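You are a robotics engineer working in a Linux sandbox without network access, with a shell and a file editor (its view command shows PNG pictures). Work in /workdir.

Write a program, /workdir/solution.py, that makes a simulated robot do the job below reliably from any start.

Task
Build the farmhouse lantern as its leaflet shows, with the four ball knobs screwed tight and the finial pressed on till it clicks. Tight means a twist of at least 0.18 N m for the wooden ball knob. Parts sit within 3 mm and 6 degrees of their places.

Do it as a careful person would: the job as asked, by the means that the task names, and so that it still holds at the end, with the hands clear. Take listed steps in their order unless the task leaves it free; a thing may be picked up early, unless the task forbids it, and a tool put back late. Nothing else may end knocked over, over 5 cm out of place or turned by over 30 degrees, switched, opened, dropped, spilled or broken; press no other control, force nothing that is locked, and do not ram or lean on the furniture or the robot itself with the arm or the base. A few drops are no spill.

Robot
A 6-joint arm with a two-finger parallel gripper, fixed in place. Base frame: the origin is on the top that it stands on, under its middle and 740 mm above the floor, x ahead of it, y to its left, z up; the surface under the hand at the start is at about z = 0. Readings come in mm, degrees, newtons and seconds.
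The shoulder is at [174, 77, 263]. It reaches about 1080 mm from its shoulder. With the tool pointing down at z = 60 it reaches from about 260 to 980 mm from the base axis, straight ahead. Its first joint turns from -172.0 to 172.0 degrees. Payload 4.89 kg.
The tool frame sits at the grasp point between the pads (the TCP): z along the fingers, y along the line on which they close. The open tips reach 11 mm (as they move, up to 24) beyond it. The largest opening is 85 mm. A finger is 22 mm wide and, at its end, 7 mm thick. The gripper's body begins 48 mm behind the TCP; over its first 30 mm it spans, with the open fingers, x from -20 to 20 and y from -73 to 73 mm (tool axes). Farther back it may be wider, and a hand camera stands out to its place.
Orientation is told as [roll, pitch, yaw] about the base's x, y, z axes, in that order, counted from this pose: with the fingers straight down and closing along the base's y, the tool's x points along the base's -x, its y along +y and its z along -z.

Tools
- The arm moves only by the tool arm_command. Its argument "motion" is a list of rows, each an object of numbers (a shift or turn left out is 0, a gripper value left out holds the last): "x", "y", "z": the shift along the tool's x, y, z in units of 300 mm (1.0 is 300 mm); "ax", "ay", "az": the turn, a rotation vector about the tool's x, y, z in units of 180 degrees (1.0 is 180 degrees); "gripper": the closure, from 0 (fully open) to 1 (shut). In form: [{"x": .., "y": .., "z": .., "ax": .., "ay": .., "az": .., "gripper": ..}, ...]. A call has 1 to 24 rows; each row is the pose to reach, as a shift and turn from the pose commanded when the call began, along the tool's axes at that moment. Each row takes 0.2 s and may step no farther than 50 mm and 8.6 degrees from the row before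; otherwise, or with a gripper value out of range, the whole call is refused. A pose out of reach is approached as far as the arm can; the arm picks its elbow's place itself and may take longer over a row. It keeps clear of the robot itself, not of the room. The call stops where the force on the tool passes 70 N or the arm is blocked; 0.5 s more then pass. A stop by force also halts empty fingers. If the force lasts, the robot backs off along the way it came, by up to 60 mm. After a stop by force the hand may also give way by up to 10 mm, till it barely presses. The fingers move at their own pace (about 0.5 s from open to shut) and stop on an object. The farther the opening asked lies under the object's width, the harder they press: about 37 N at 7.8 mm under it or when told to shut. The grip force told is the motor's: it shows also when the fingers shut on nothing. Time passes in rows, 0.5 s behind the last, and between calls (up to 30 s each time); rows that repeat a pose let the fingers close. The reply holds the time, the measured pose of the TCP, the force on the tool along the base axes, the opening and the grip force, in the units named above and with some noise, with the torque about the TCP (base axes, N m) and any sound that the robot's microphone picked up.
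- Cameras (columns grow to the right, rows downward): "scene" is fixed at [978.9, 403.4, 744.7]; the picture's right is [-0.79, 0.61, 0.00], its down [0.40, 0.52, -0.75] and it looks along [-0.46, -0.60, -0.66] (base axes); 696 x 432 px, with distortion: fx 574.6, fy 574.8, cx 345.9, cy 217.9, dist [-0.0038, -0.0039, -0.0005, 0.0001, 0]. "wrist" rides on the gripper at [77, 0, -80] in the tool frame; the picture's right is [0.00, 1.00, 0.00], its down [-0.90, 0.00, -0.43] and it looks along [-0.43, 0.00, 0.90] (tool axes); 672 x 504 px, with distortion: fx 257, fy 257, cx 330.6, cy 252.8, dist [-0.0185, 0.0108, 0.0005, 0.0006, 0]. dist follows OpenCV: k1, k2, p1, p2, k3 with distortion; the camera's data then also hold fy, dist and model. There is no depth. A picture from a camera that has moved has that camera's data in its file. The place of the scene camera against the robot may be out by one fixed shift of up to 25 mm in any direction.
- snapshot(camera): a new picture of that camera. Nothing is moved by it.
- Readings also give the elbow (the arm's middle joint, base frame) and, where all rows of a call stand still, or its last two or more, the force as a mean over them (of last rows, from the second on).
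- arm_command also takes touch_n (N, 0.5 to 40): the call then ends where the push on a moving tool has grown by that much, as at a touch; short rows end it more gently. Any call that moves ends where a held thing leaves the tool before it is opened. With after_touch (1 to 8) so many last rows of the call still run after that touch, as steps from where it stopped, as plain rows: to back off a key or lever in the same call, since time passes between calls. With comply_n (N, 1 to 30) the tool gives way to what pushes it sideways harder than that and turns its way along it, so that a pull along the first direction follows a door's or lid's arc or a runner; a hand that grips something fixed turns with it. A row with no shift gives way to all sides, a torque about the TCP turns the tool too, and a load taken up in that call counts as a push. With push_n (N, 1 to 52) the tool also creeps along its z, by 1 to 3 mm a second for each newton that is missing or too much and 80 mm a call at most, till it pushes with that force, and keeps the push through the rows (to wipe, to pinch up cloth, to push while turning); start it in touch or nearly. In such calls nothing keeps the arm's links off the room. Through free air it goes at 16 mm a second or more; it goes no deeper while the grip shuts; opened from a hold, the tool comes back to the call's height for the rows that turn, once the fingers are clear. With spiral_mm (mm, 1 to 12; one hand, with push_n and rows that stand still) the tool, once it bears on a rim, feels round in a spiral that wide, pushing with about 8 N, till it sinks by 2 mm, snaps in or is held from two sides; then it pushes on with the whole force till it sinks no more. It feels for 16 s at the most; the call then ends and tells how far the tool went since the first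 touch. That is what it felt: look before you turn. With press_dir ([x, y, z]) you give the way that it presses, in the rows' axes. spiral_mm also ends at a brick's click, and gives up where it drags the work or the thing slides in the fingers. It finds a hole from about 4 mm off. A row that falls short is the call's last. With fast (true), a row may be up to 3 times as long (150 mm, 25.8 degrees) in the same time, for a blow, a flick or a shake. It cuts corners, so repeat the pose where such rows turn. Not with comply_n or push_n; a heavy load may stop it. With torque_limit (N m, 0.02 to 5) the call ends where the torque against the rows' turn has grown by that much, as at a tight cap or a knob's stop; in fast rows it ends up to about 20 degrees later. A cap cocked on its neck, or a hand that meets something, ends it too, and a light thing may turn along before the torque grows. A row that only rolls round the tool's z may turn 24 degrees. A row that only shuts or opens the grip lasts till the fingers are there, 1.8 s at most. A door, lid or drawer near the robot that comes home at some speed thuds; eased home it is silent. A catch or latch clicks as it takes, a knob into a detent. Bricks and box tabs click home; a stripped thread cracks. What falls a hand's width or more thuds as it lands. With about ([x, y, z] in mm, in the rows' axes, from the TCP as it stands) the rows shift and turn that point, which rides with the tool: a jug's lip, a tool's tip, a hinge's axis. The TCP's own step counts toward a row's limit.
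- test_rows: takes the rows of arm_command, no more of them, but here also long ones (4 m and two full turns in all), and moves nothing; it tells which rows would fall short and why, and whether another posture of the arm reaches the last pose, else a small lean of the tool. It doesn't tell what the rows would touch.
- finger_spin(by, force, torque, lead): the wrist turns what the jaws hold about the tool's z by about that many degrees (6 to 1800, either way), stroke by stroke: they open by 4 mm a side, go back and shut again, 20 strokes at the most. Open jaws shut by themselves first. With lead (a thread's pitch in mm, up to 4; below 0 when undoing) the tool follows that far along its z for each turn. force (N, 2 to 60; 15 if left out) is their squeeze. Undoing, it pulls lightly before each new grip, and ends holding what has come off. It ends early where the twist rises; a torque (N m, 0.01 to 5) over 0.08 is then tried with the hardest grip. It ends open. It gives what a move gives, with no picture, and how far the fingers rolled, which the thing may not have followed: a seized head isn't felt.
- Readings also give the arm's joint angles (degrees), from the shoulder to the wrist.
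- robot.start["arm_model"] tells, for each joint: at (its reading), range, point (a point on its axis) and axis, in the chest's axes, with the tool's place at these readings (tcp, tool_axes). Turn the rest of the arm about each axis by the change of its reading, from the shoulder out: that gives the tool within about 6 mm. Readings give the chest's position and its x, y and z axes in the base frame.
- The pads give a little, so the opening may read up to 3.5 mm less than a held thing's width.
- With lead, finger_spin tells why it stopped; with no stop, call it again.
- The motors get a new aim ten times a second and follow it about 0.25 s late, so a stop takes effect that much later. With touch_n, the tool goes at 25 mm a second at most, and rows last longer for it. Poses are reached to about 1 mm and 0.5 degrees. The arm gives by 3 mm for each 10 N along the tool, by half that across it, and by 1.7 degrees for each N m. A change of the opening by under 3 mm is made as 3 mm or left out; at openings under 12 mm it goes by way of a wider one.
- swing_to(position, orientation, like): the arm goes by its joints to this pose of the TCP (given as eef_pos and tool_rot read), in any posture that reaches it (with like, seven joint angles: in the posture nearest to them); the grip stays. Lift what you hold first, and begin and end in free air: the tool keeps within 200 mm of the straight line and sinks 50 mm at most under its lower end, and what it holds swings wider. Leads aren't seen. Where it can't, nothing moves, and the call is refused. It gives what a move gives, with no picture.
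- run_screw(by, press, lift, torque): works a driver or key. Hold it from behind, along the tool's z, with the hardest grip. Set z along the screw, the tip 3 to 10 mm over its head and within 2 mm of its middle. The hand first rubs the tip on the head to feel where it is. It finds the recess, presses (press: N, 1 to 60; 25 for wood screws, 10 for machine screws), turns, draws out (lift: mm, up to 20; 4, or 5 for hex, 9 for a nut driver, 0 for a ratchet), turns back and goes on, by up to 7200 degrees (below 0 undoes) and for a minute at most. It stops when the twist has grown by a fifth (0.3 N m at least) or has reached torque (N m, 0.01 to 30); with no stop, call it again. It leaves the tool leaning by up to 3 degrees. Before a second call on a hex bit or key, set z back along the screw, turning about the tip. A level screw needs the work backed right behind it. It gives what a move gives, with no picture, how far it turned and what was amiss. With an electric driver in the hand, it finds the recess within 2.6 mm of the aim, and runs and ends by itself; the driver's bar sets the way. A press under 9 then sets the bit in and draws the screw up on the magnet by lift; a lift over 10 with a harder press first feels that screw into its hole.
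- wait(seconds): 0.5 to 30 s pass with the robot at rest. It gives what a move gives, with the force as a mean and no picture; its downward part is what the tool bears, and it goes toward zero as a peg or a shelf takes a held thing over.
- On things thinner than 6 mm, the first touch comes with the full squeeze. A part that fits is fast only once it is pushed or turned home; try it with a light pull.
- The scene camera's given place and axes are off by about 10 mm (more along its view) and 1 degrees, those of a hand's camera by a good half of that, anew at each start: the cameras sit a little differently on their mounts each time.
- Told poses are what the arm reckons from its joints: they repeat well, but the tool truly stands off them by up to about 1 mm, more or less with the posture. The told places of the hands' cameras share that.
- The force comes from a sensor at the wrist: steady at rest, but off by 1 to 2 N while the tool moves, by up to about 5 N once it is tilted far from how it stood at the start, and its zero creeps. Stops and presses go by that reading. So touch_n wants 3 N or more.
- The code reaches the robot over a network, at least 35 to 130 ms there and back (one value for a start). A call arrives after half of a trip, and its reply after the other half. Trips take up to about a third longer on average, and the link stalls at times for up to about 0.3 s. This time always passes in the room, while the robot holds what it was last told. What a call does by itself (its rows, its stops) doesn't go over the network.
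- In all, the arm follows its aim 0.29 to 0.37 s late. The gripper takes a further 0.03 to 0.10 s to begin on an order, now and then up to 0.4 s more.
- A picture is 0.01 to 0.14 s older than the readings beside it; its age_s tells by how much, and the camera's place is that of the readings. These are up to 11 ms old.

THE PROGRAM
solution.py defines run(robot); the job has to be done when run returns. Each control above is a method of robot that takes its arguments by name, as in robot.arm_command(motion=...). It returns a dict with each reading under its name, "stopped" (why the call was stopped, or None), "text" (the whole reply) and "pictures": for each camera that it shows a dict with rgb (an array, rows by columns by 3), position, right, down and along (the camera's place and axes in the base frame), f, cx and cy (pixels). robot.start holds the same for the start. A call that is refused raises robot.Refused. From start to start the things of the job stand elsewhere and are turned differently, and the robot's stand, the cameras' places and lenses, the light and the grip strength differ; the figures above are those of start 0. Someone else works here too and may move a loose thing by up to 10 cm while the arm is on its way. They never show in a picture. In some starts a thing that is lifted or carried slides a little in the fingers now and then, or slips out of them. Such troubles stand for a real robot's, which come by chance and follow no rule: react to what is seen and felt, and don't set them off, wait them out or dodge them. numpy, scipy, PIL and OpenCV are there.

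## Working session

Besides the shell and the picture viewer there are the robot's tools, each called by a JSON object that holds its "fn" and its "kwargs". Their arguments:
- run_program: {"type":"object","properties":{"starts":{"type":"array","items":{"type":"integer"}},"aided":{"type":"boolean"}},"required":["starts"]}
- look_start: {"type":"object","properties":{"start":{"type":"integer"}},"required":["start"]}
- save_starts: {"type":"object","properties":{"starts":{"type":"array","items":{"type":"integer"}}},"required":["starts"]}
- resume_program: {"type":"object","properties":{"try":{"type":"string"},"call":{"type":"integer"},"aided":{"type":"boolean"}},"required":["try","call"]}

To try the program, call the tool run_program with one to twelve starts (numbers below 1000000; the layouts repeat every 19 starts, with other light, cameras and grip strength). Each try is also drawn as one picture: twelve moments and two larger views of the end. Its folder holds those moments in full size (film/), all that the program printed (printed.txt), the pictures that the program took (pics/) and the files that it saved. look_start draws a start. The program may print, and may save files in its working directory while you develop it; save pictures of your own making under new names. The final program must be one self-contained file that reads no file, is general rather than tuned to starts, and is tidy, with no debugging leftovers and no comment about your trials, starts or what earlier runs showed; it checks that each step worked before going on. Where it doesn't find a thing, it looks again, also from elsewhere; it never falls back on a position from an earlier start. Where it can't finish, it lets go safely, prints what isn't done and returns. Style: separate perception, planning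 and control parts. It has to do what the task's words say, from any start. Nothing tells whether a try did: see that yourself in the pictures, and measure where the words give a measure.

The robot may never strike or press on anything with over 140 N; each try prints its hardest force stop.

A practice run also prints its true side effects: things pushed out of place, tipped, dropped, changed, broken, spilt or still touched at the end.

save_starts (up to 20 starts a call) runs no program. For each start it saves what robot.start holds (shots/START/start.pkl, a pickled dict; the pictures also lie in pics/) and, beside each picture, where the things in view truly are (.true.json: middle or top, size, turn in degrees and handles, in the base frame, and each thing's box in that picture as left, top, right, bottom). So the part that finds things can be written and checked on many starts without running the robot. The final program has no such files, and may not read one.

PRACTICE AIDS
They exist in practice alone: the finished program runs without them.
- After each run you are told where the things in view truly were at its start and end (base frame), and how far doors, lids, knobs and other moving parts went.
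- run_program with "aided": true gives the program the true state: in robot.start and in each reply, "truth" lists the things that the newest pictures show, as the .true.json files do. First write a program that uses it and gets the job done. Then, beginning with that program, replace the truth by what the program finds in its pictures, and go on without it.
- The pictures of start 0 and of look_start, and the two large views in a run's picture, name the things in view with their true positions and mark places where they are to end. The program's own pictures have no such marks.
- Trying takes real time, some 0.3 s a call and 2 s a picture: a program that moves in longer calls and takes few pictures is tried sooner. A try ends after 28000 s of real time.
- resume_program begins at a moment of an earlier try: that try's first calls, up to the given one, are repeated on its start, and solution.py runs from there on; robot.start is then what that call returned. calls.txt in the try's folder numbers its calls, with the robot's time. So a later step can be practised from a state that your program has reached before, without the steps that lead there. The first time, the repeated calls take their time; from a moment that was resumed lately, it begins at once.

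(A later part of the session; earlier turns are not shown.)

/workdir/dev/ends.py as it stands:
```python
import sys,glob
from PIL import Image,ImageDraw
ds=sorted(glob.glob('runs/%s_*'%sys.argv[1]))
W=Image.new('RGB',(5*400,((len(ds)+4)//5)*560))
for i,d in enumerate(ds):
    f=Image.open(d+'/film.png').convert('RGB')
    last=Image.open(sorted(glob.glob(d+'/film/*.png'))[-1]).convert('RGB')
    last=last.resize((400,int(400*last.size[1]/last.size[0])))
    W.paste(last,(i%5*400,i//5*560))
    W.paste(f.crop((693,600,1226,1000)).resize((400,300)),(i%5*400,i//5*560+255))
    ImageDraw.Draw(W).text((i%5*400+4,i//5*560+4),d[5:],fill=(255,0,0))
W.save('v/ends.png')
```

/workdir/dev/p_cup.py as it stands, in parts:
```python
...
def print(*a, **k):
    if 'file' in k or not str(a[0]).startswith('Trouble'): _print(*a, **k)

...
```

View /workdir/v/ends.png

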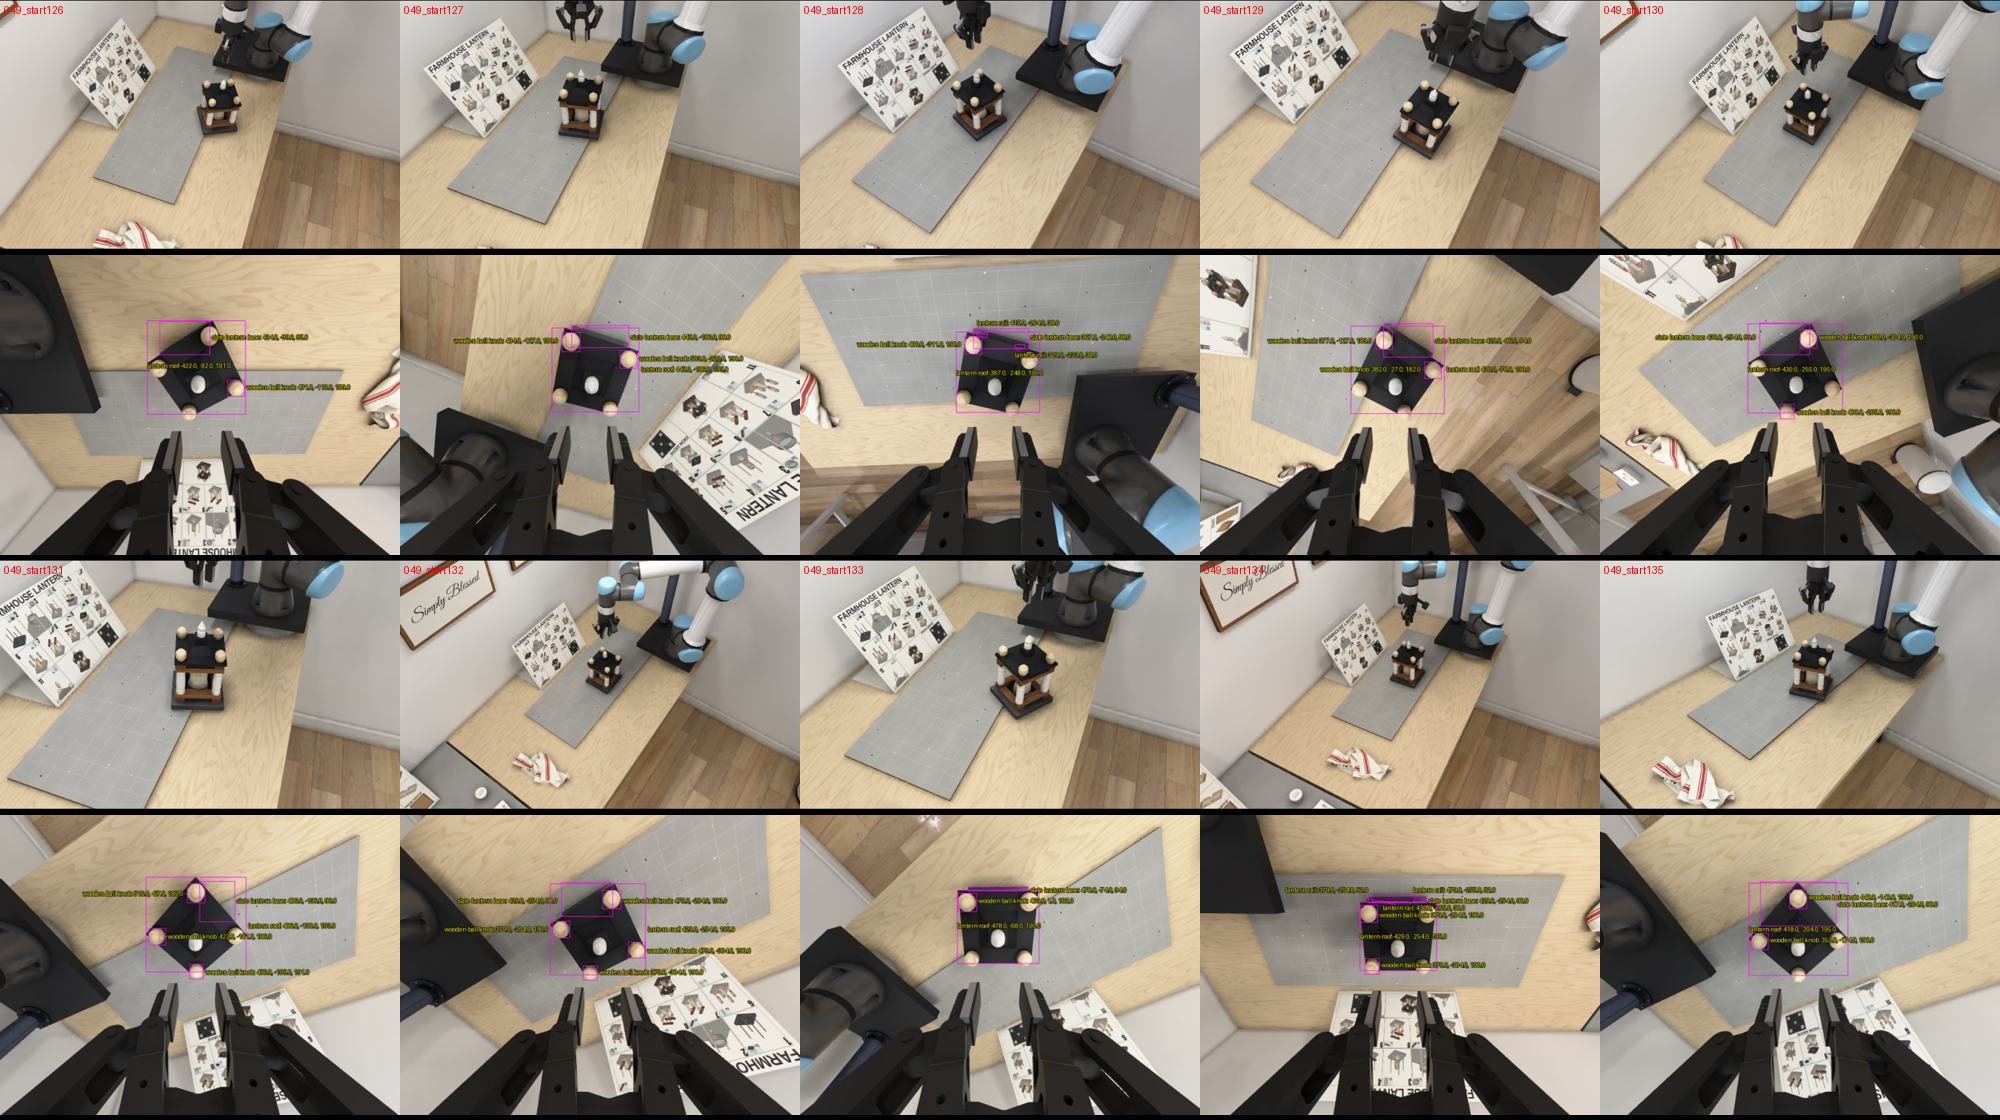

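{"fn": "run_program", "kwargs": {"starts": [136,137,138,139,140,141,142,143,144,145]}}

```text
start 136: the program ran to its end; ended at 1557 s after 630 calls; force stops 0; side effects: none; picture: runs/050_start136/film.png
truly, at the start (base frame, mm): slate lantern base middle [456.0, -186.0, 98.0], turned -93.0 degrees; candle cup middle [495.0, -402.0, 20.0], turned -73.0 degrees; flameless candle middle [384.0, -410.0, 51.0], turned -180.0 degrees; lantern rail middle [274.0, -113.0, 7.0], turned -4.0 degrees; lantern rail middle [613.0, -228.0, 16.0], turned -93.0 degrees; lantern rail middle [263.0, -195.0, 16.0], turned -143.0 degrees; lantern rail middle [602.0, -34.0, 7.0], turned 176.0 degrees; white spindle middle [319.0, -417.0, 49.0], turned 8.0 degrees; white spindle middle [603.0, -395.0, 49.0], turned 69.0 degrees; white spindle middle [137.0, -299.0, 49.0], turned 129.0 degrees; white spindle middle [632.0, -461.0, 49.0], turned -17.0 degrees; lantern rail middle [244.0, -284.0, 16.0], turned -180.0 degrees; lantern rail middle [418.0, -316.0, 16.0], turned 11.0 degrees; lantern rail middle [244.0, -341.0, 16.0], turned 179.0 degrees; lantern rail middle [689.0, -374.0, 16.0], turned -85.0 degrees; lantern roof middle [52.0, -421.0, 37.0], turned -157.0 degrees
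truly, at the end (base frame, mm): slate lantern base middle [456.0, -185.0, 98.0], turned -94.0 degrees; candle cup middle [456.0, -185.0, 42.0], turned -77.0 degrees; flameless candle middle [456.0, -186.0, 85.0], turned 174.0 degrees; lantern rail middle [506.0, -188.0, 160.0], turned 86.0 degrees; lantern rail middle [406.0, -182.0, 38.0], turned -94.0 degrees; lantern rail middle [452.0, -235.0, 146.0], turned 176.0 degrees; lantern rail middle [459.0, -136.0, 146.0], turned 176.0 degrees; white spindle middle [510.0, -139.0, 99.0], turned 4.0 degrees; white spindle middle [410.0, -131.0, 99.0], turned 124.0 degrees; white spindle middle [502.0, -239.0, 99.0], turned -21.0 degrees; lantern rail middle [506.0, -189.0, 38.0], turned -93.0 degrees; lantern rail middle [406.0, -182.0, 160.0], turned 86.0 degrees; lantern rail middle [459.0, -135.0, 52.0], turned 175.0 degrees; lantern rail middle [453.0, -235.0, 52.0], turned -4.0 degrees; lantern roof middle [456.0, -186.0, 195.0], turned 176.0 degrees; wooden ball knob middle [403.0, -231.0, 190.0], turned -146.0 degrees
Trouble with part 9: the spindle is not firmly on its seat.
The lantern is built.

start 137: the program ran to its end; ended at 1638 s after 659 calls; force stops 0; side effects: none; picture: runs/050_start137/film.png
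truly, at the start (base frame, mm): slate lantern base middle [437.0, -246.0, 98.0], turned -180.0 degrees; candle cup middle [482.0, -401.0, 20.0], turned -180.0 degrees; flameless candle middle [392.0, -401.0, 51.0], turned -180.0 degrees; lantern rail middle [286.0, -122.0, 16.0], turned 39.0 degrees; lantern rail middle [756.0, -172.0, 16.0], turned -3.0 degrees; lantern rail middle [274.0, -216.0, 16.0], turned 5.0 degrees; lantern rail middle [622.0, -217.0, 16.0], turned 177.0 degrees; white spindle middle [322.0, -435.0, 49.0], turned -54.0 degrees; white spindle middle [552.0, -442.0, 49.0], turned -51.0 degrees; white spindle middle [228.0, -455.0, 49.0], turned 74.0 degrees; white spindle middle [653.0, -450.0, 49.0], turned 111.0 degrees; lantern rail middle [97.0, -318.0, 16.0], turned -16.0 degrees; lantern rail middle [622.0, -274.0, 16.0], turned 176.0 degrees; lantern rail middle [247.0, -371.0, 16.0], turned 177.0 degrees; lantern rail middle [662.0, -357.0, 16.0], turned -137.0 degrees; lantern roof middle [84.0, -439.0, 37.0], turned 90.0 degrees
truly, at the end (base frame, mm): slate lantern base middle [436.0, -245.0, 98.0], turned -180.0 degrees; candle cup middle [436.0, -246.0, 42.0], turned -180.0 degrees; flameless candle middle [437.0, -246.0, 85.0], turned -180.0 degrees; lantern rail middle [437.0, -295.0, 160.0], turned 0.0 degrees; lantern rail middle [486.0, -246.0, 52.0], turned -90.0 degrees; lantern rail middle [436.0, -196.0, 38.0], turned 0.0 degrees; lantern rail middle [486.0, -246.0, 146.0], turned 90.0 degrees; white spindle middle [486.0, -195.0, 99.0], turned -54.0 degrees; white spindle middle [487.0, -295.0, 99.0], turned -51.0 degrees; white spindle middle [386.0, -196.0, 99.0], turned 75.0 degrees; lantern rail middle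 [436.0, -196.0, 160.0], turned 0.0 degrees; lantern rail middle [386.0, -246.0, 146.0], turned 90.0 degrees; lantern rail middle [437.0, -296.0, 38.0], turned -180.0 degrees; lantern rail middle [386.0, -246.0, 52.0], turned -90.0 degrees; lantern roof middle [436.0, -245.0, 195.0], turned 90.0 degrees; wooden ball knob middle [387.0, -296.0, 190.0], turned -36.0 degrees
Trouble with part 19: the knob was missed.
The lantern is built.

start 138: the program ran to its end; ended at 1511 s after 587 calls; force stops 0; side effects: none; picture: runs/050_start138/film.png
truly, at the start (base frame, mm): slate lantern base middle [430.0, -255.0, 98.0], turned -180.0 degrees; candle cup middle [686.0, -432.0, 20.0], turned -88.0 degrees; flameless candle middle [407.0, -425.0, 51.0], turned 149.0 degrees; lantern rail middle [262.0, -117.0, 13.0], turned 18.0 degrees; lantern rail middle [593.0, -52.0, 7.0], turned -85.0 degrees; lantern rail middle [245.0, -227.0, 16.0], turned -179.0 degrees; lantern rail middle [713.0, -49.0, 7.0], turned 36.0 degrees; white spindle middle [291.0, -401.0, 49.0], turned 5.0 degrees; white spindle middle [528.0, -402.0, 49.0], turned 164.0 degrees; white spindle middle [226.0, -330.0, 49.0], turned -55.0 degrees; white spindle middle [589.0, -460.0, 49.0], turned 86.0 degrees; lantern rail middle [245.0, -284.0, 16.0], turned -180.0 degrees; lantern rail middle [615.0, -284.0, 16.0], turned 176.0 degrees; lantern rail middle [170.0, -388.0, 16.0], turned -87.0 degrees; lantern rail middle [615.0, -341.0, 16.0], turned 175.0 degrees; lantern roof middle [-12.0, -360.0, 36.0], turned 113.0 degrees
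truly, at the end (base frame, mm): slate lantern base middle [430.0, -254.0, 98.0], turned -180.0 degrees; candle cup middle [430.0, -255.0, 42.0], turned -88.0 degrees; flameless candle middle [429.0, -255.0, 85.0], turned 150.0 degrees; lantern rail middle [430.0, -304.0, 160.0], turned 0.0 degrees; lantern rail middle [380.0, -255.0, 52.0], turned -90.0 degrees; lantern rail middle [429.0, -205.0, 160.0], turned 180.0 degrees; lantern rail middle [430.0, -305.0, 38.0], turned 0.0 degrees; white spindle middle [480.0, -205.0, 99.0], turned 5.0 degrees; white spindle middle [379.0, -204.0, 99.0], turned -55.0 degrees; white spindle middle [479.0, -304.0, 99.0], turned 85.0 degrees; lantern rail middle [379.0, -254.0, 146.0], turned -90.0 degrees; lantern rail middle [480.0, -254.0, 146.0], turned 90.0 degrees; lantern rail middle [479.0, -255.0, 52.0], turned -90.0 degrees; lantern rail middle [430.0, -205.0, 38.0], turned 180.0 degrees; lantern roof middle [430.0, -254.0, 195.0], turned 90.0 degrees; wooden ball knob middle [479.0, -204.0, 190.0], turned 154.0 degrees
The lantern is built.

start 139: the program ran to its end; ended at 1497 s after 593 calls; force stops 0; side effects: none; picture: runs/050_start139/film.png
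truly, at the start (base frame, mm): slate lantern base middle [494.0, -127.0, 96.0], turned -9.0 degrees; candle cup middle [524.0, -409.0, 20.0], turned -180.0 degrees; flameless candle middle [439.0, -452.0, 51.0], turned 83.0 degrees; lantern rail middle [356.0, -133.0, 16.0], turned -84.0 degrees; lantern rail middle [664.0, -169.0, 16.0], turned 178.0 degrees; lantern rail middle [294.0, -227.0, 16.0], turned -179.0 degrees; lantern rail middle [684.0, -70.0, 7.0], turned -4.0 degrees; white spindle middle [438.0, -372.0, 49.0], turned 178.0 degrees; white spindle middle [740.0, -436.0, 49.0], turned 57.0 degrees; white spindle middle [261.0, -464.0, 49.0], turned -71.0 degrees; white spindle middle [607.0, -407.0, 49.0], turned 89.0 degrees; lantern rail middle [294.0, -284.0, 16.0], turned -180.0 degrees; lantern rail middle [622.0, -262.0, 16.0], turned -168.0 degrees; lantern rail middle [308.0, -372.0, 16.0], turned -88.0 degrees; lantern rail middle [664.0, -340.0, 16.0], turned 175.0 degrees; lantern roof middle [109.0, -385.0, 37.0], turned 87.0 degrees
truly, at the end (base frame, mm): slate lantern base middle [495.0, -117.0, 95.0], turned -10.0 degrees; candle cup middle [495.0, -121.0, 39.0], turned -175.0 degrees; flameless candle middle [495.0, -117.0, 82.0], turned 87.0 degrees; lantern rail middle [445.0, -113.0, 35.0], turned -99.0 degrees; lantern rail middle [486.0, -170.0, 53.0], turned 170.0 degrees; lantern rail middle [503.0, -73.0, 45.0], turned 170.0 degrees; lantern rail middle [544.0, -120.0, 158.0], turned 80.0 degrees; white spindle middle [453.0, -60.0, 91.0], turned -176.0 degrees; white spindle middle [536.0, -175.0, 101.0], turned 62.0 degrees; white spindle middle [553.0, -77.0, 93.0], turned -66.0 degrees; lantern rail middle [544.0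, -130.0, 36.0], turned -99.0 degrees; lantern rail middle [503.0, -65.0, 139.0], turned -9.0 degrees; lantern rail middle [486.0, -162.0, 147.0], turned 171.0 degrees; lantern roof middle [495.0, -109.0, 192.0], turned 80.0 degrees; wooden ball knob middle [536.0, -167.0, 192.0], turned 82.0 degrees; wooden ball knob middle [437.0, -150.0, 190.0], turned -127.0 degrees
Trouble with part 16: the knob is not firmly on its seat.
The lantern is built.

start 140: the program ran to its end; ended at 1488 s after 588 calls; force stops 0; side effects: none; picture: runs/050_start140/film.png
truly, at the start (base frame, mm): slate lantern base middle [419.0, -163.0, 97.0], turned -175.0 degrees; candle cup middle [475.0, -410.0, 20.0], turned 180.0 degrees; flameless candle middle [596.0, -277.0, 51.0], turned 102.0 degrees; lantern rail middle [245.0, -170.0, 16.0], turned -178.0 degrees; lantern rail middle [609.0, -91.0, 13.0], turned 105.0 degrees; lantern rail middle [245.0, -227.0, 16.0], turned -179.0 degrees; lantern rail middle [720.0, -206.0, 16.0], turned -174.0 degrees; white spindle middle [362.0, -283.0, 49.0], turned 36.0 degrees; white spindle middle [557.0, -468.0, 49.0], turned -93.0 degrees; white spindle middle [179.0, -385.0, 49.0], turned 86.0 degrees; white spindle middle [580.0, -389.0, 49.0], turned -74.0 degrees; lantern rail middle [250.0, -276.0, 16.0], turned -10.0 degrees; lantern rail middle [436.0, -333.0, 16.0], turned -6.0 degrees; lantern rail middle [245.0, -341.0, 16.0], turned 179.0 degrees; lantern rail middle [615.0, -341.0, 16.0], turned 175.0 degrees; lantern roof middle [56.0, -348.0, 37.0], turned -147.0 degrees
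truly, at the end (base frame, mm): slate lantern base middle [418.0, -160.0, 97.0], turned -176.0 degrees; candle cup middle [419.0, -161.0, 41.0], turned -176.0 degrees; flameless candle middle [419.0, -159.0, 84.0], turned 105.0 degrees; lantern rail middle [421.0, -208.0, 160.0], turned -177.0 degrees; lantern rail middle [468.0, -157.0, 51.0], turned 93.0 degrees; lantern rail middle [415.0, -108.0, 157.0], turned -176.0 degrees; lantern rail middle [422.0, -211.0, 38.0], turned -176.0 degrees; white spindle middle [465.0, -107.0, 96.0], turned 40.0 degrees; white spindle middle [472.0, -207.0, 99.0], turned -89.0 degrees; white spindle middle [365.0, -113.0, 97.0], turned -71.0 degrees; lantern rail middle [468.0, -155.0, 145.0], turned -87.0 degrees; lantern rail middle [416.0, -111.0, 36.0], turned 4.0 degrees; lantern rail middle [368.0, -164.0, 51.0], turned 93.0 degrees; lantern roof middle [418.0, -157.0, 194.0], turned -177.0 degrees; wooden ball knob middle [471.0, -204.0, 190.0], turned -156.0 degrees; wooden ball knob middle [365.0, -111.0, 187.0], turned -84.0 degrees
The lantern is built.

start 141: the program ran to its end; ended at 1554 s after 636 calls; force stops 0; side effects: none; picture: runs/050_start141/film.png
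truly, at the start (base frame, mm): slate lantern base middle [434.0, -116.0, 95.0], turned -74.0 degrees; candle cup middle [475.0, -410.0, 20.0], turned -180.0 degrees; flameless candle middle [382.0, -431.0, 51.0], turned 51.0 degrees; lantern rail middle [252.0, -132.0, 16.0], turned 77.0 degrees; lantern rail middle [764.0, -146.0, 16.0], turned 107.0 degrees; lantern rail middle [245.0, -227.0, 16.0], turned -179.0 degrees; lantern rail middle [694.0, -143.0, 16.0], turned -97.0 degrees; white spindle middle [314.0, -400.0, 49.0], turned -98.0 degrees; white spindle middle [473.0, -283.0, 49.0], turned -175.0 degrees; white spindle middle [230.0, -395.0, 49.0], turned -151.0 degrees; white spindle middle [354.0, -307.0, 49.0], turned 123.0 degrees; lantern rail middle [245.0, -284.0, 16.0], turned -180.0 degrees; lantern rail middle [615.0, -284.0, 16.0], turned 176.0 degrees; lantern rail middle [245.0, -341.0, 16.0], turned 179.0 degrees; lantern rail middle [615.0, -341.0, 16.0], turned 175.0 degrees; lantern roof middle [23.0, -363.0, 37.0], turned -4.0 degrees
truly, at the end (base frame, mm): slate lantern base middle [433.0, -113.0, 95.0], turned -75.0 degrees; candle cup middle [433.0, -117.0, 39.0], turned 151.0 degrees; flameless candle middle [433.0, -113.0, 82.0], turned 51.0 degrees; lantern rail middle [446.0, -156.0, 160.0], turned 15.0 degrees; lantern rail middle [481.0, -103.0, 48.0], turned 106.0 degrees; lantern rail middle [419.0, -60.0, 153.0], turned -165.0 degrees; lantern rail middle [385.0, -129.0, 50.0], turned -74.0 degrees; white spindle middle [494.0, -148.0, 99.0], turned -98.0 degrees; white spindle middle [468.0, -52.0, 91.0], turned -174.0 degrees; white spindle middle [372.0, -79.0, 93.0], turned 123.0 degrees; lantern rail middle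 [446.0, -165.0, 39.0], turned -165.0 degrees; lantern rail middle [420.0, -70.0, 31.0], turned -165.0 degrees; lantern rail middle [481.0, -96.0, 142.0], turned 105.0 degrees; lantern roof middle [433.0, -105.0, 191.0], turned 15.0 degrees; wooden ball knob middle [467.0, -45.0, 182.0], turned 118.0 degrees; wooden ball knob middle [371.0, -71.0, 184.0], turned -130.0 degrees
Trouble with part 20: the finial is no longer where it was.
The lantern is built.

start 142: the program ran to its end; ended at 1603 s after 711 calls; force stops 0; side effects: none; picture: runs/050_start142/film.png
truly, at the start (base frame, mm): slate lantern base middle [429.0, -254.0, 98.0], turned -180.0 degrees; candle cup middle [474.0, -409.0, 20.0], turned -180.0 degrees; flameless candle middle [397.0, -419.0, 51.0], turned 20.0 degrees; lantern rail middle [244.0, -170.0, 16.0], turned -178.0 degrees; lantern rail middle [721.0, -44.0, 7.0], turned -4.0 degrees; lantern rail middle [244.0, -227.0, 16.0], turned -179.0 degrees; lantern rail middle [614.0, -226.0, 16.0], turned 177.0 degrees; white spindle middle [277.0, -455.0, 49.0], turned -42.0 degrees; white spindle middle [564.0, -419.0, 49.0], turned -180.0 degrees; white spindle middle [682.0, -416.0, 49.0], turned -143.0 degrees; lantern rail middle [244.0, -284.0, 16.0], turned -180.0 degrees; lantern rail middle [614.0, -283.0, 16.0], turned 176.0 degrees; lantern rail middle [201.0, -333.0, 16.0], turned -9.0 degrees; lantern rail middle [614.0, -340.0, 16.0], turned 175.0 degrees; lantern roof middle [-10.0, -362.0, 36.0], turned -12.0 degrees; wooden ball knob middle [581.0, -76.0, 15.0], turned 78.0 degrees
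truly, at the end (base frame, mm): slate lantern base middle [428.0, -254.0, 98.0], turned -180.0 degrees; candle cup middle [428.0, -255.0, 42.0], turned -151.0 degrees; flameless candle middle [429.0, -255.0, 85.0], turned 35.0 degrees; lantern rail middle [428.0, -305.0, 160.0], turned -180.0 degrees; lantern rail middle [479.0, -255.0, 52.0], turned -90.0 degrees; lantern rail middle [379.0, -255.0, 146.0], turned -90.0 degrees; lantern rail middle [479.0, -255.0, 146.0], turned 90.0 degrees; white spindle middle [378.0, -205.0, 99.0], turned -42.0 degrees; white spindle middle [478.0, -205.0, 99.0], turned -178.0 degrees; white spindle middle [478.0, -305.0, 99.0], turned 67.0 degrees; lantern rail middle [428.0, -305.0, 38.0], turned -180.0 degrees; lantern rail middle [428.0, -205.0, 160.0], turned -180.0 degrees; lantern rail middle [378.0, -254.0, 52.0], turned -90.0 degrees; lantern rail middle [428.0, -205.0, 38.0], turned 180.0 degrees; lantern roof middle [428.0, -255.0, 195.0], turned 0.0 degrees; wooden ball knob middle [478.0, -304.0, 190.0], turned 40.0 degrees
Trouble with part 13: the rail slipped out of the fingers.
Trouble with part 15: the roof slipped out of the fingers.
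Trouble with part 20: the finial is no longer where it was.
The lantern is built.

start 143: the program ran to its end; ended at 1668 s after 739 calls; force stops 0; side effects: none; picture: runs/050_start143/film.png
truly, at the start (base frame, mm): slate lantern base middle [429.0, -254.0, 98.0], turned -180.0 degrees; candle cup middle [457.0, -381.0, 20.0], turned 12.0 degrees; flameless candle middle [384.0, -409.0, 51.0], turned -180.0 degrees; lantern rail middle [318.0, -105.0, 13.0], turned 136.0 degrees; lantern rail middle [594.0, -160.0, 16.0], turned 4.0 degrees; lantern rail middle [244.0, -227.0, 16.0], turned -179.0 degrees; lantern rail middle [614.0, -226.0, 16.0], turned 177.0 degrees; white spindle middle [276.0, -451.0, 49.0], turned -9.0 degrees; white spindle middle [545.0, -389.0, 49.0], turned -151.0 degrees; white spindle middle [198.0, -428.0, 49.0], turned 155.0 degrees; white spindle middle [599.0, -459.0, 49.0], turned 14.0 degrees; lantern rail middle [244.0, -284.0, 16.0], turned -180.0 degrees; lantern rail middle [614.0, -283.0, 16.0], turned 176.0 degrees; lantern rail middle [244.0, -341.0, 16.0], turned 179.0 degrees; lantern rail middle [649.0, -375.0, 16.0], turned -146.0 degrees; lantern roof middle [51.0, -356.0, 37.0], turned -50.0 degrees
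truly, at the end (base frame, mm): slate lantern base middle [429.0, -255.0, 98.0], turned 180.0 degrees; candle cup middle [429.0, -255.0, 42.0], turned 26.0 degrees; flameless candle middle [429.0, -255.0, 85.0], turned -165.0 degrees; lantern rail middle [429.0, -304.0, 160.0], turned 180.0 degrees; lantern rail middle [379.0, -254.0, 146.0], turned 90.0 degrees; lantern rail middle [429.0, -205.0, 160.0], turned -180.0 degrees; lantern rail middle [479.0, -255.0, 146.0], turned 90.0 degrees; white spindle middle [479.0, -205.0, 99.0], turned -9.0 degrees; white spindle middle [379.0, -205.0, 99.0], turned -147.0 degrees; white spindle middle [479.0, -304.0, 99.0], turned 13.0 degrees; lantern rail middle [430.0, -205.0, 38.0], turned 180.0 degrees; lantern rail middle [479.0, -255.0, 52.0], turned 89.0 degrees; lantern rail middle [428.0, -305.0, 38.0], turned 180.0 degrees; lantern rail middle [379.0, -254.0, 52.0], turned -91.0 degrees; lantern roof middle [429.0, -255.0, 195.0], turned -90.0 degrees; wooden ball knob middle [379.0, -304.0, 190.0], turned -60.0 degrees
Trouble with part 15: the roof slipped out of the fingers.
Trouble with part 18: the knob is no longer where it was.
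Trouble with part 19: the knob is no longer where it was.
The lantern is built.

start 144: the program ran to its end; ended at 1968 s after 860 calls; force stops 0; side effects: none; picture: runs/050_start144/film.png
truly, at the start (base frame, mm): slate lantern base middle [381.0, -251.0, 98.0], turned -179.0 degrees; candle cup middle [454.0, -445.0, 20.0], turned 95.0 degrees; flameless candle middle [318.0, -421.0, 51.0], turned 137.0 degrees; lantern rail middle [269.0, -83.0, 12.0], turned 128.0 degrees; lantern rail middle [543.0, -177.0, 16.0], turned 24.0 degrees; lantern rail middle [174.0, -118.0, 15.0], turned -91.0 degrees; lantern rail middle [723.0, -139.0, 16.0], turned -107.0 degrees; white spindle middle [449.0, -360.0, 49.0], turned 165.0 degrees; white spindle middle [393.0, -402.0, 49.0], turned -76.0 degrees; white spindle middle [100.0, -515.0, 12.0], turned -1.0 degrees; white spindle middle [584.0, -412.0, 49.0], turned -179.0 degrees; lantern rail middle [197.0, -283.0, 16.0], turned -179.0 degrees; lantern rail middle [567.0, -277.0, 16.0], turned 177.0 degrees; lantern rail middle [198.0, -464.0, 16.0], turned -179.0 degrees; lantern rail middle [568.0, -334.0, 16.0], turned 176.0 degrees; lantern roof middle [44.0, -330.0, 37.0], turned -178.0 degrees
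truly, at the end (base frame, mm): slate lantern base middle [381.0, -250.0, 98.0], turned -179.0 degrees; candle cup middle [381.0, -251.0, 42.0], turned 95.0 degrees; flameless candle middle [381.0, -251.0, 85.0], turned 114.0 degrees; lantern rail middle [380.0, -200.0, 160.0], turned -179.0 degrees; lantern rail middle [381.0, -300.0, 38.0], turned 1.0 degrees; lantern rail middle [382.0, -300.0, 160.0], turned -179.0 degrees; lantern rail middle [330.0, -251.0, 52.0], turned -89.0 degrees; white spindle middle [330.0, -201.0, 99.0], turned 166.0 degrees; white spindle middle [431.0, -300.0, 99.0], turned -11.0 degrees; white spindle middle [429.0, -200.0, 99.0], turned -178.0 degrees; lantern rail middle [380.0, -200.0, 38.0], turned -178.0 degrees; lantern rail middle [431.0, -250.0, 146.0], turned 91.0 degrees; lantern rail middle [431.0, -249.0, 52.0], turned -89.0 degrees; lantern rail middle [331.0, -251.0, 146.0], turned 91.0 degrees; lantern roof middle [380.0, -250.0, 195.0], turned -179.0 degrees; wooden ball knob middle [430.0, -200.0, 190.0], turned -131.0 degrees
Trouble with part 2: the candle is no longer where it was.
Trouble with part 10: the spindle is not firmly on its seat.
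The lantern is built.

start 145: the program ran to its end; ended at 1477 s after 609 calls; force stops 0; side effects: none; picture: runs/050_start145/film.png
truly, at the start (base frame, mm): slate lantern base middle [424.0, -100.0, 95.0], turned 121.0 degrees; candle cup middle [474.0, -410.0, 20.0], turned -180.0 degrees; flameless candle middle [353.0, -431.0, 51.0], turned 106.0 degrees; lantern rail middle [244.0, -170.0, 16.0], turned -178.0 degrees; lantern rail middle [614.0, -169.0, 16.0], turned 178.0 degrees; lantern rail middle [244.0, -227.0, 16.0], turned -179.0 degrees; lantern rail middle [763.0, -198.0, 16.0], turned 170.0 degrees; white spindle middle [266.0, -392.0, 49.0], turned -143.0 degrees; white spindle middle [373.0, -364.0, 49.0], turned 96.0 degrees; white spindle middle [241.0, -466.0, 49.0], turned 179.0 degrees; white spindle middle [672.0, -436.0, 49.0], turned 109.0 degrees; lantern rail middle [244.0, -284.0, 16.0], turned -180.0 degrees; lantern rail middle [614.0, -283.0, 16.0], turned 176.0 degrees; lantern rail middle [244.0, -341.0, 16.0], turned 179.0 degrees; lantern rail middle [614.0, -340.0, 16.0], turned 175.0 degrees; lantern roof middle [47.0, -345.0, 37.0], turned -140.0 degrees
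truly, at the end (base frame, mm): slate lantern base middle [423.0, -100.0, 95.0], turned 120.0 degrees; candle cup middle [424.0, -103.0, 39.0], turned -165.0 degrees; flameless candle middle [423.0, -99.0, 82.0], turned 92.0 degrees; lantern rail middle [448.0, -138.0, 160.0], turned -150.0 degrees; lantern rail middle [399.0, -60.0, 32.0], turned -150.0 degrees; lantern rail middle [397.0, -52.0, 153.0], turned -150.0 degrees; lantern rail middle [379.0, -121.0, 144.0], turned 120.0 degrees; white spindle middle [441.0, -32.0, 91.0], turned -142.0 degrees; white spindle middle [491.0, -118.0, 98.0], turned 179.0 degrees; white spindle middle [404.0, -167.0, 101.0], turned 109.0 degrees; lantern rail middle [381.0, -127.0, 50.0], turned 121.0 degrees; lantern rail middle [450.0, -147.0, 39.0], turned -150.0 degrees; lantern rail middle [466.0, -71.0, 142.0], turned 121.0 degrees; lantern rail middle [467.0, -77.0, 48.0], turned 120.0 degrees; lantern roof middle [422.0, -92.0, 191.0], turned -150.0 degrees; wooden ball knob middle [404.0, -161.0, 191.0], turned -7.0 degrees
The lantern is built.
```

```bash
cd /workdir; python dev/ends.py 050; cmp solution.py sol_final_B.py && echo same
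```

```text
same
```

View /workdir/v/ends.png

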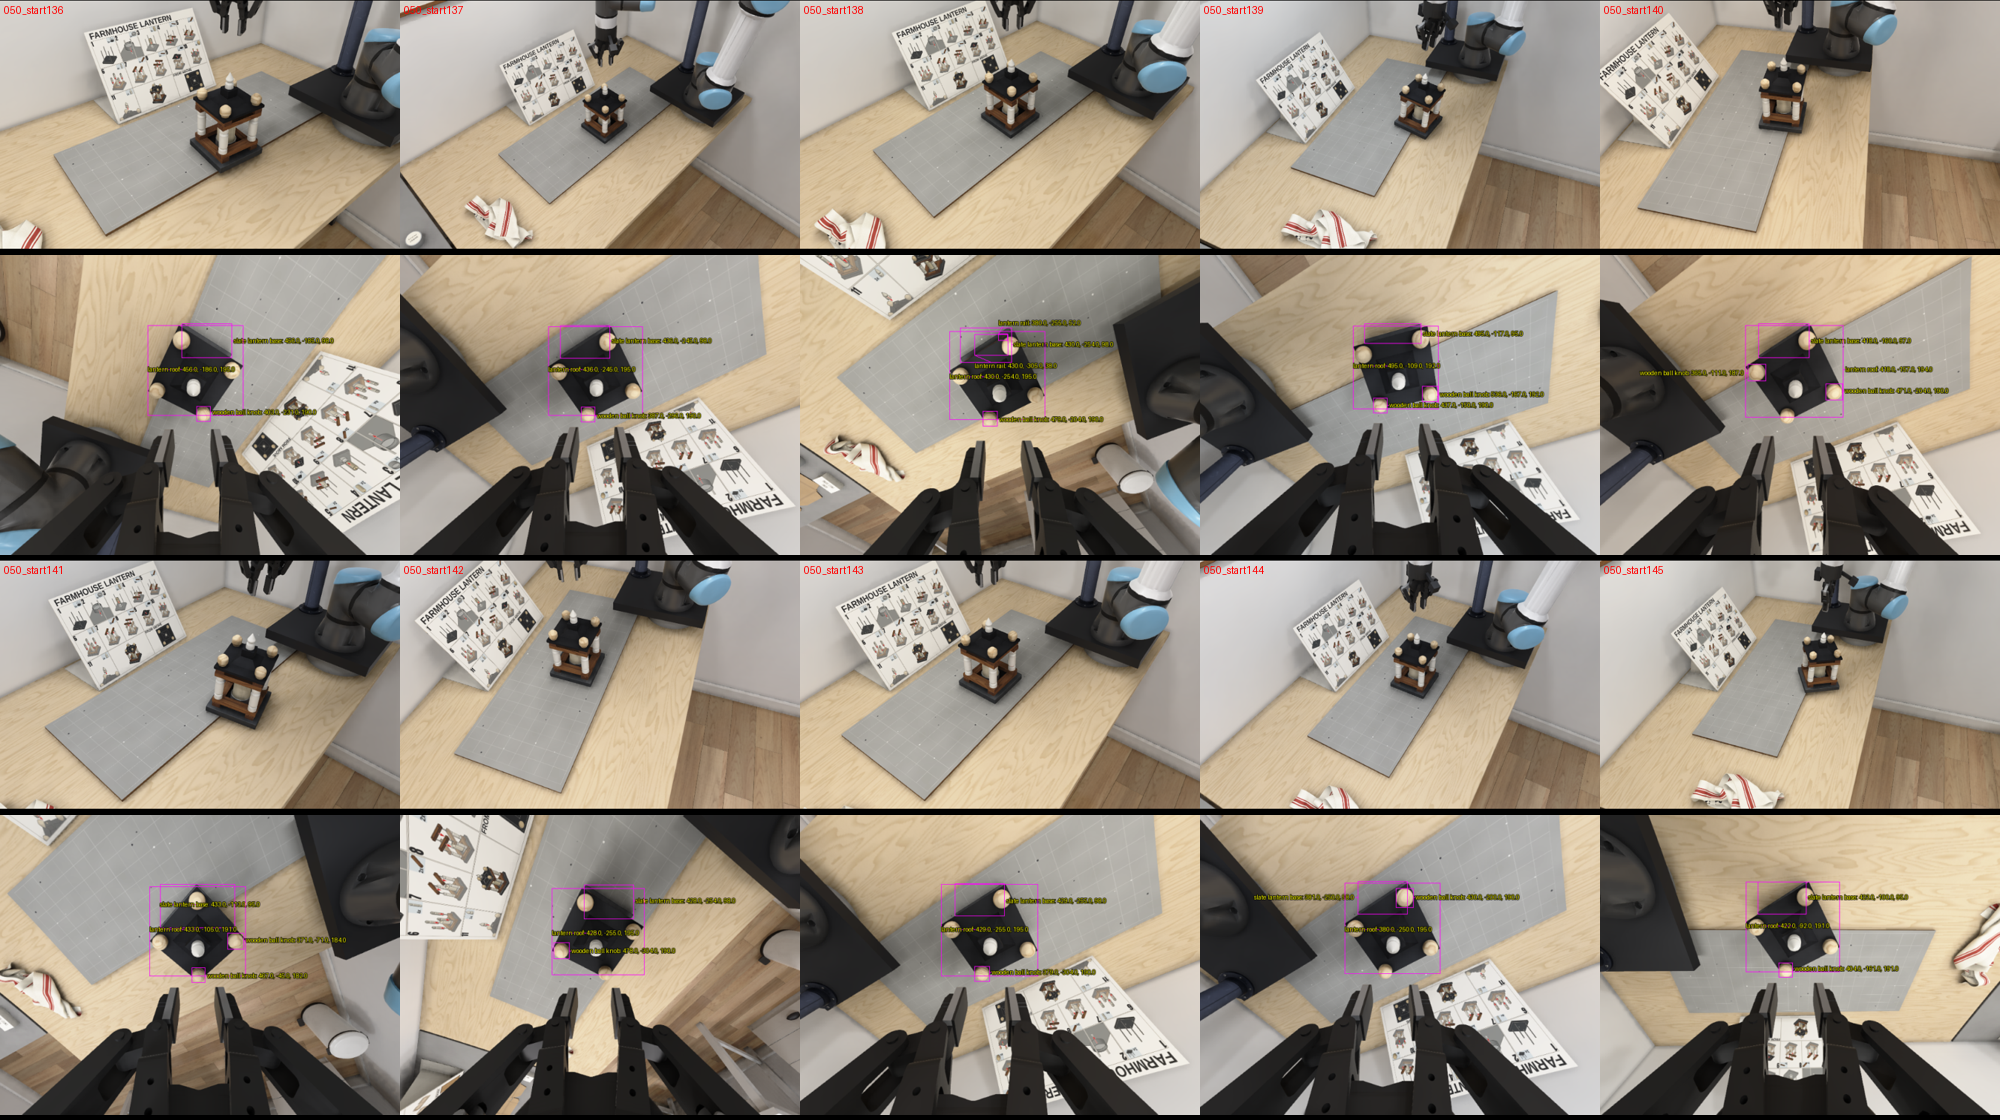

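```bash
cd /workdir && cat runs/049_*/printed.txt runs/050_*/printed.txt | sed -E 's/Trouble with part [0-9]+: //' | sort | uniq -c | sort -rn; grep -l slipped runs/049_*/printed.txt runs/050_*/printed.txt; sed -n 760,1735p solution.py | grep -E '#|"""' | sed -E 's/^ +//' | cut -c1-150; python - <<'E'
import ast,re
s=open('/workdir/solution.py').read(); t=ast.parse(s)
names=[n.name for n in ast.walk(t) if isinstance(n,(ast.FunctionDef,ast.ClassDef)) and not n.name.startswith('__')]
names+=[x.id for n in t.body if isinstance(n,ast.Assign) for g in n.targets for x in ast.walk(g) if isinstance(x,ast.Name)]
names+=[(a.asname or a.name) for n in t.body if isinstance(n,(ast.Import,ast.ImportFrom)) for a in n.names]
print('unused:',[n for n in names if len(re.findall(r'\b%s\b'%n,s))<2])
print('prints:',len(re.findall(r'print\(',s)))
E
```

```text
     20 The lantern is built.
      4 the knob is no longer where it was.
      3 the roof slipped out of the fingers.
      3 the finial is no longer where it was.
      2 the spindle is not firmly on its seat.
      2 the rail slipped out of the fingers.
      2 the knob is not firmly on its seat.
      1 the rail was missed.
      1 the rail is not gripped where it should be.
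      1 the knob was missed.
      1 the finial slipped out of the fingers.
      1 the fingers met something on the way to the rail.
      1 the candle is no longer where it was.
runs/049_start130/printed.txt
runs/049_start134/printed.txt
runs/050_start142/printed.txt
runs/050_start143/printed.txt
"""For each view: the window that it sees steeply past the known parts, its tones there and their weight."""
"""Edge strength and direction (as a doubled angle), averaged over the views."""
"""Tones averaged over the views; not a number where nothing was seen."""
"""Parts that rest so, at the places where the chart looks most like them."""
"""The part's outline near that height as seen from above, drawn the way edges() draws edges."""
"""The air over a region, marked where the views show a shape's colour that no known part accounts for."""
"""Parts in any attitude that fill the marked patches of about their size."""
"""The part that takes in the most marked air near a place, by a search that narrows round its best guesses."""
"""Takes the grey mat as the measure of all colours."""
"""The views that show the part largest."""
"""How well the colour inside the part's outline suits its shape (0 to 1)."""
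"""How much darker the floor is close round a knob than a little farther out."""
"""How well a part's colour, and a knob's shadow, bear out its outline (0 to 1)."""
"""The same part in a plainer frame: right way up where both ends are alike; if round, square or with y level."""
"""Ways in which a roughly fitted part may truly lie, flat or rocked by the mat's edge."""
"""Fits of a knob on each facet on which it can rest, on the table and on the mat."""
"""A lying candle's outline is nearly the same either way round; the colour of its flame tells which it is."""
"""A cup's outline is nearly the same either way up; the hole in its foot shows when it is upside down."""
"""The best fit of a part near its last known pose, in views from several sides."""
"""Whether the part's fit is good enough to believe in it; a bare wooden knob is faint on a wooden table."""
"""The best fit of a part that may lean on something; its patch of colour tells little of how it is turned."""
"""The larger parts can come to rest on or against other things; their colours give them away."""
"""Searches a region for so many parts of each wanted shape, apart from the known ones."""
"""The base with these steps built on it, as the views show it; it may have rocked or have been moved."""
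"""A knob's outline does not show how it has swung in the hand, and its grain must not pass for that outline."""
"""A part in the hand (given in the tool's frame) as a view shows it; it may have slid or swung between the pads."""
"""A pin on the roof, as a view shows it within a few mm of its place."""
"""A part that is on its rods or its pin, at about one of these heights over its seat; None if it is not seen."""
"""What stands on the table besides the kit: the mat, the leaflet and any other clutter."""
"""The rectangle of the large grey patches: its frame and its half sides."""
"""Points on the leaning leaflet, from the plane of the specks on it and from its foot in the chart."""
# ======================================================================================================================
# Planning
# ======================================================================================================================
APPROACH = 70.0               # the last stretch to a part runs this far along the fingers
LEAST_GAP = 2.5               # between the hand and what it passes
"""The arm's joints, as the robot describes them."""
SWING_LIMIT = -105.5      # beyond this angle of the first joint the forearm nears the post on the stand
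FOLD_LIMIT = 231.0        # beyond this angle of the fourth joint the hand nears the forearm
THIN, THICK = 53.0, 70.0  # radii that hold the links, and the housing where forearm and wrist meet, with a margin
"""The tool's pose, and a point on and the direction of each joint's axis."""
"""Bearing and reach of the point where the last two axes meet."""
"""Joint angles for a pose in the posture of the start, or None."""
"""Balls (x, y, z, radius) that hold the forearm and the wrist at a pose; None if the arm would meet itself."""
"""What is known of the table: the fixtures, the lantern so far and the loose parts."""
WALLS = np.array([-215.0, -660.0])      # the arm stays at greater x and y than these
self.threaded = None      # a part that is on the lantern, while its step is not yet done
self.shunned = []         # poses that failed, each with the tool's axes that mattered
"""The part of the lantern that shows best from above."""
"""Places on the table at the lantern's four sides."""
"""Whether a loose part lies against the lantern or on top of another part."""
"""The room as it would be with a part taken out that is not yet built in."""
"""The least distance of the hand from the obstacles, FAR at the most; mat and table count only at a touch."""
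"""Whether the arm can hold this pose with its links clear of everything, and so far from the wall behind it."""
"""Whether the arm can bring the hand down upright over a place."""
"""The hand's least gap at a pose and on its way there; 0 if that is under what is needed, or out of reach.
It counts as narrow where a link comes close to something tall."""
"""Key poses from one pose to another: up, round the robot above all that is on the way, and down."""
POKE_OPENING = 5.0            # of the fingers, when they push or draw with their tips
NUDGE_OPENING = 14.0          # the same with room for a rod between them
TOW_LEANS = ((40, 52), (60, 68))    # the flatter hand reaches under an overhang, but hooks less deep
"""A hold on a part."""
hand: np.ndarray          # in the part's frame
skew: np.ndarray          # of the hand while it closes; the pads then turn the part square
"""Grasps of one point with the tips that far beyond it, with a wide and a narrow opening."""
"""Holds on a standing part; only a rail can be taken off its middle, or with the hand rolled to a side."""
"""Holds across a round part that does not stand; the hand's lean is shared between now and the new tilt."""
"""Holds on the two ends of a lying spindle or candle; the tips stay short of the candle's flame."""
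"""Holds on a knob from any side, however it lies."""
"""Holds on the faces of a rail that stands on its narrow side."""
"""Holds on the faces of the roof's plate, with the hand coming in its plane from one way."""
"""The grasp with the best mix of merit, room for the hand and a short turn from yaw; None if there is none."""
"""The hand's pose with the held part on its seat, turned so far about the seat's axis."""
"""How far short of the seat the hand has to let go, and its gap there; the gap is 0 if it has no room."""
"""The best turn about the seat's axis in which to set the held part on; None if none will do."""
"""A grasp with which the part can go straight on to the lantern."""
"""Ways to bring a part into a better state, best first: grasps, and the turn in which to set it down."""
"""Whether the hand stays above the floor when it sets the part down turned like rot."""
"""The part as it would rest, turned like rot, on another flat place where the hand has room; or None."""
"""Whether a part that was set down can be taken again: from above if it stands, to be stood up if it lies."""
"""How to take a part: a grasp, and where to set it down if it can't go straight on to the lantern; or None."""
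"""The level shift after which a gripped part rises most freely past the things round it."""
"""The pose of the hand, so turned, with the lowest corner or edge of its finger tips at a point."""
"""For a rail that has jammed askew on its rods: poses that touch its higher end and push it home; or None."""
"""A rail after one of its holes was drawn along; the other end trails."""
"""Yields ways to free a rail: a pose with a finger's corner in its hole, a pull, and the rail after it."""
"""Level shifts along which a part can slide to an open place within reach, shortest first."""
"""Yields ways to free any part: a pose with the finger tips behind it, a push, and the part after it."""
"""The loose part that suits the step best, or None; one that would get in the way later comes first."""
"""Yields poses from which the camera sees a place past the screens, from another side than in the views so far."""
unused: []
prints: 3
```

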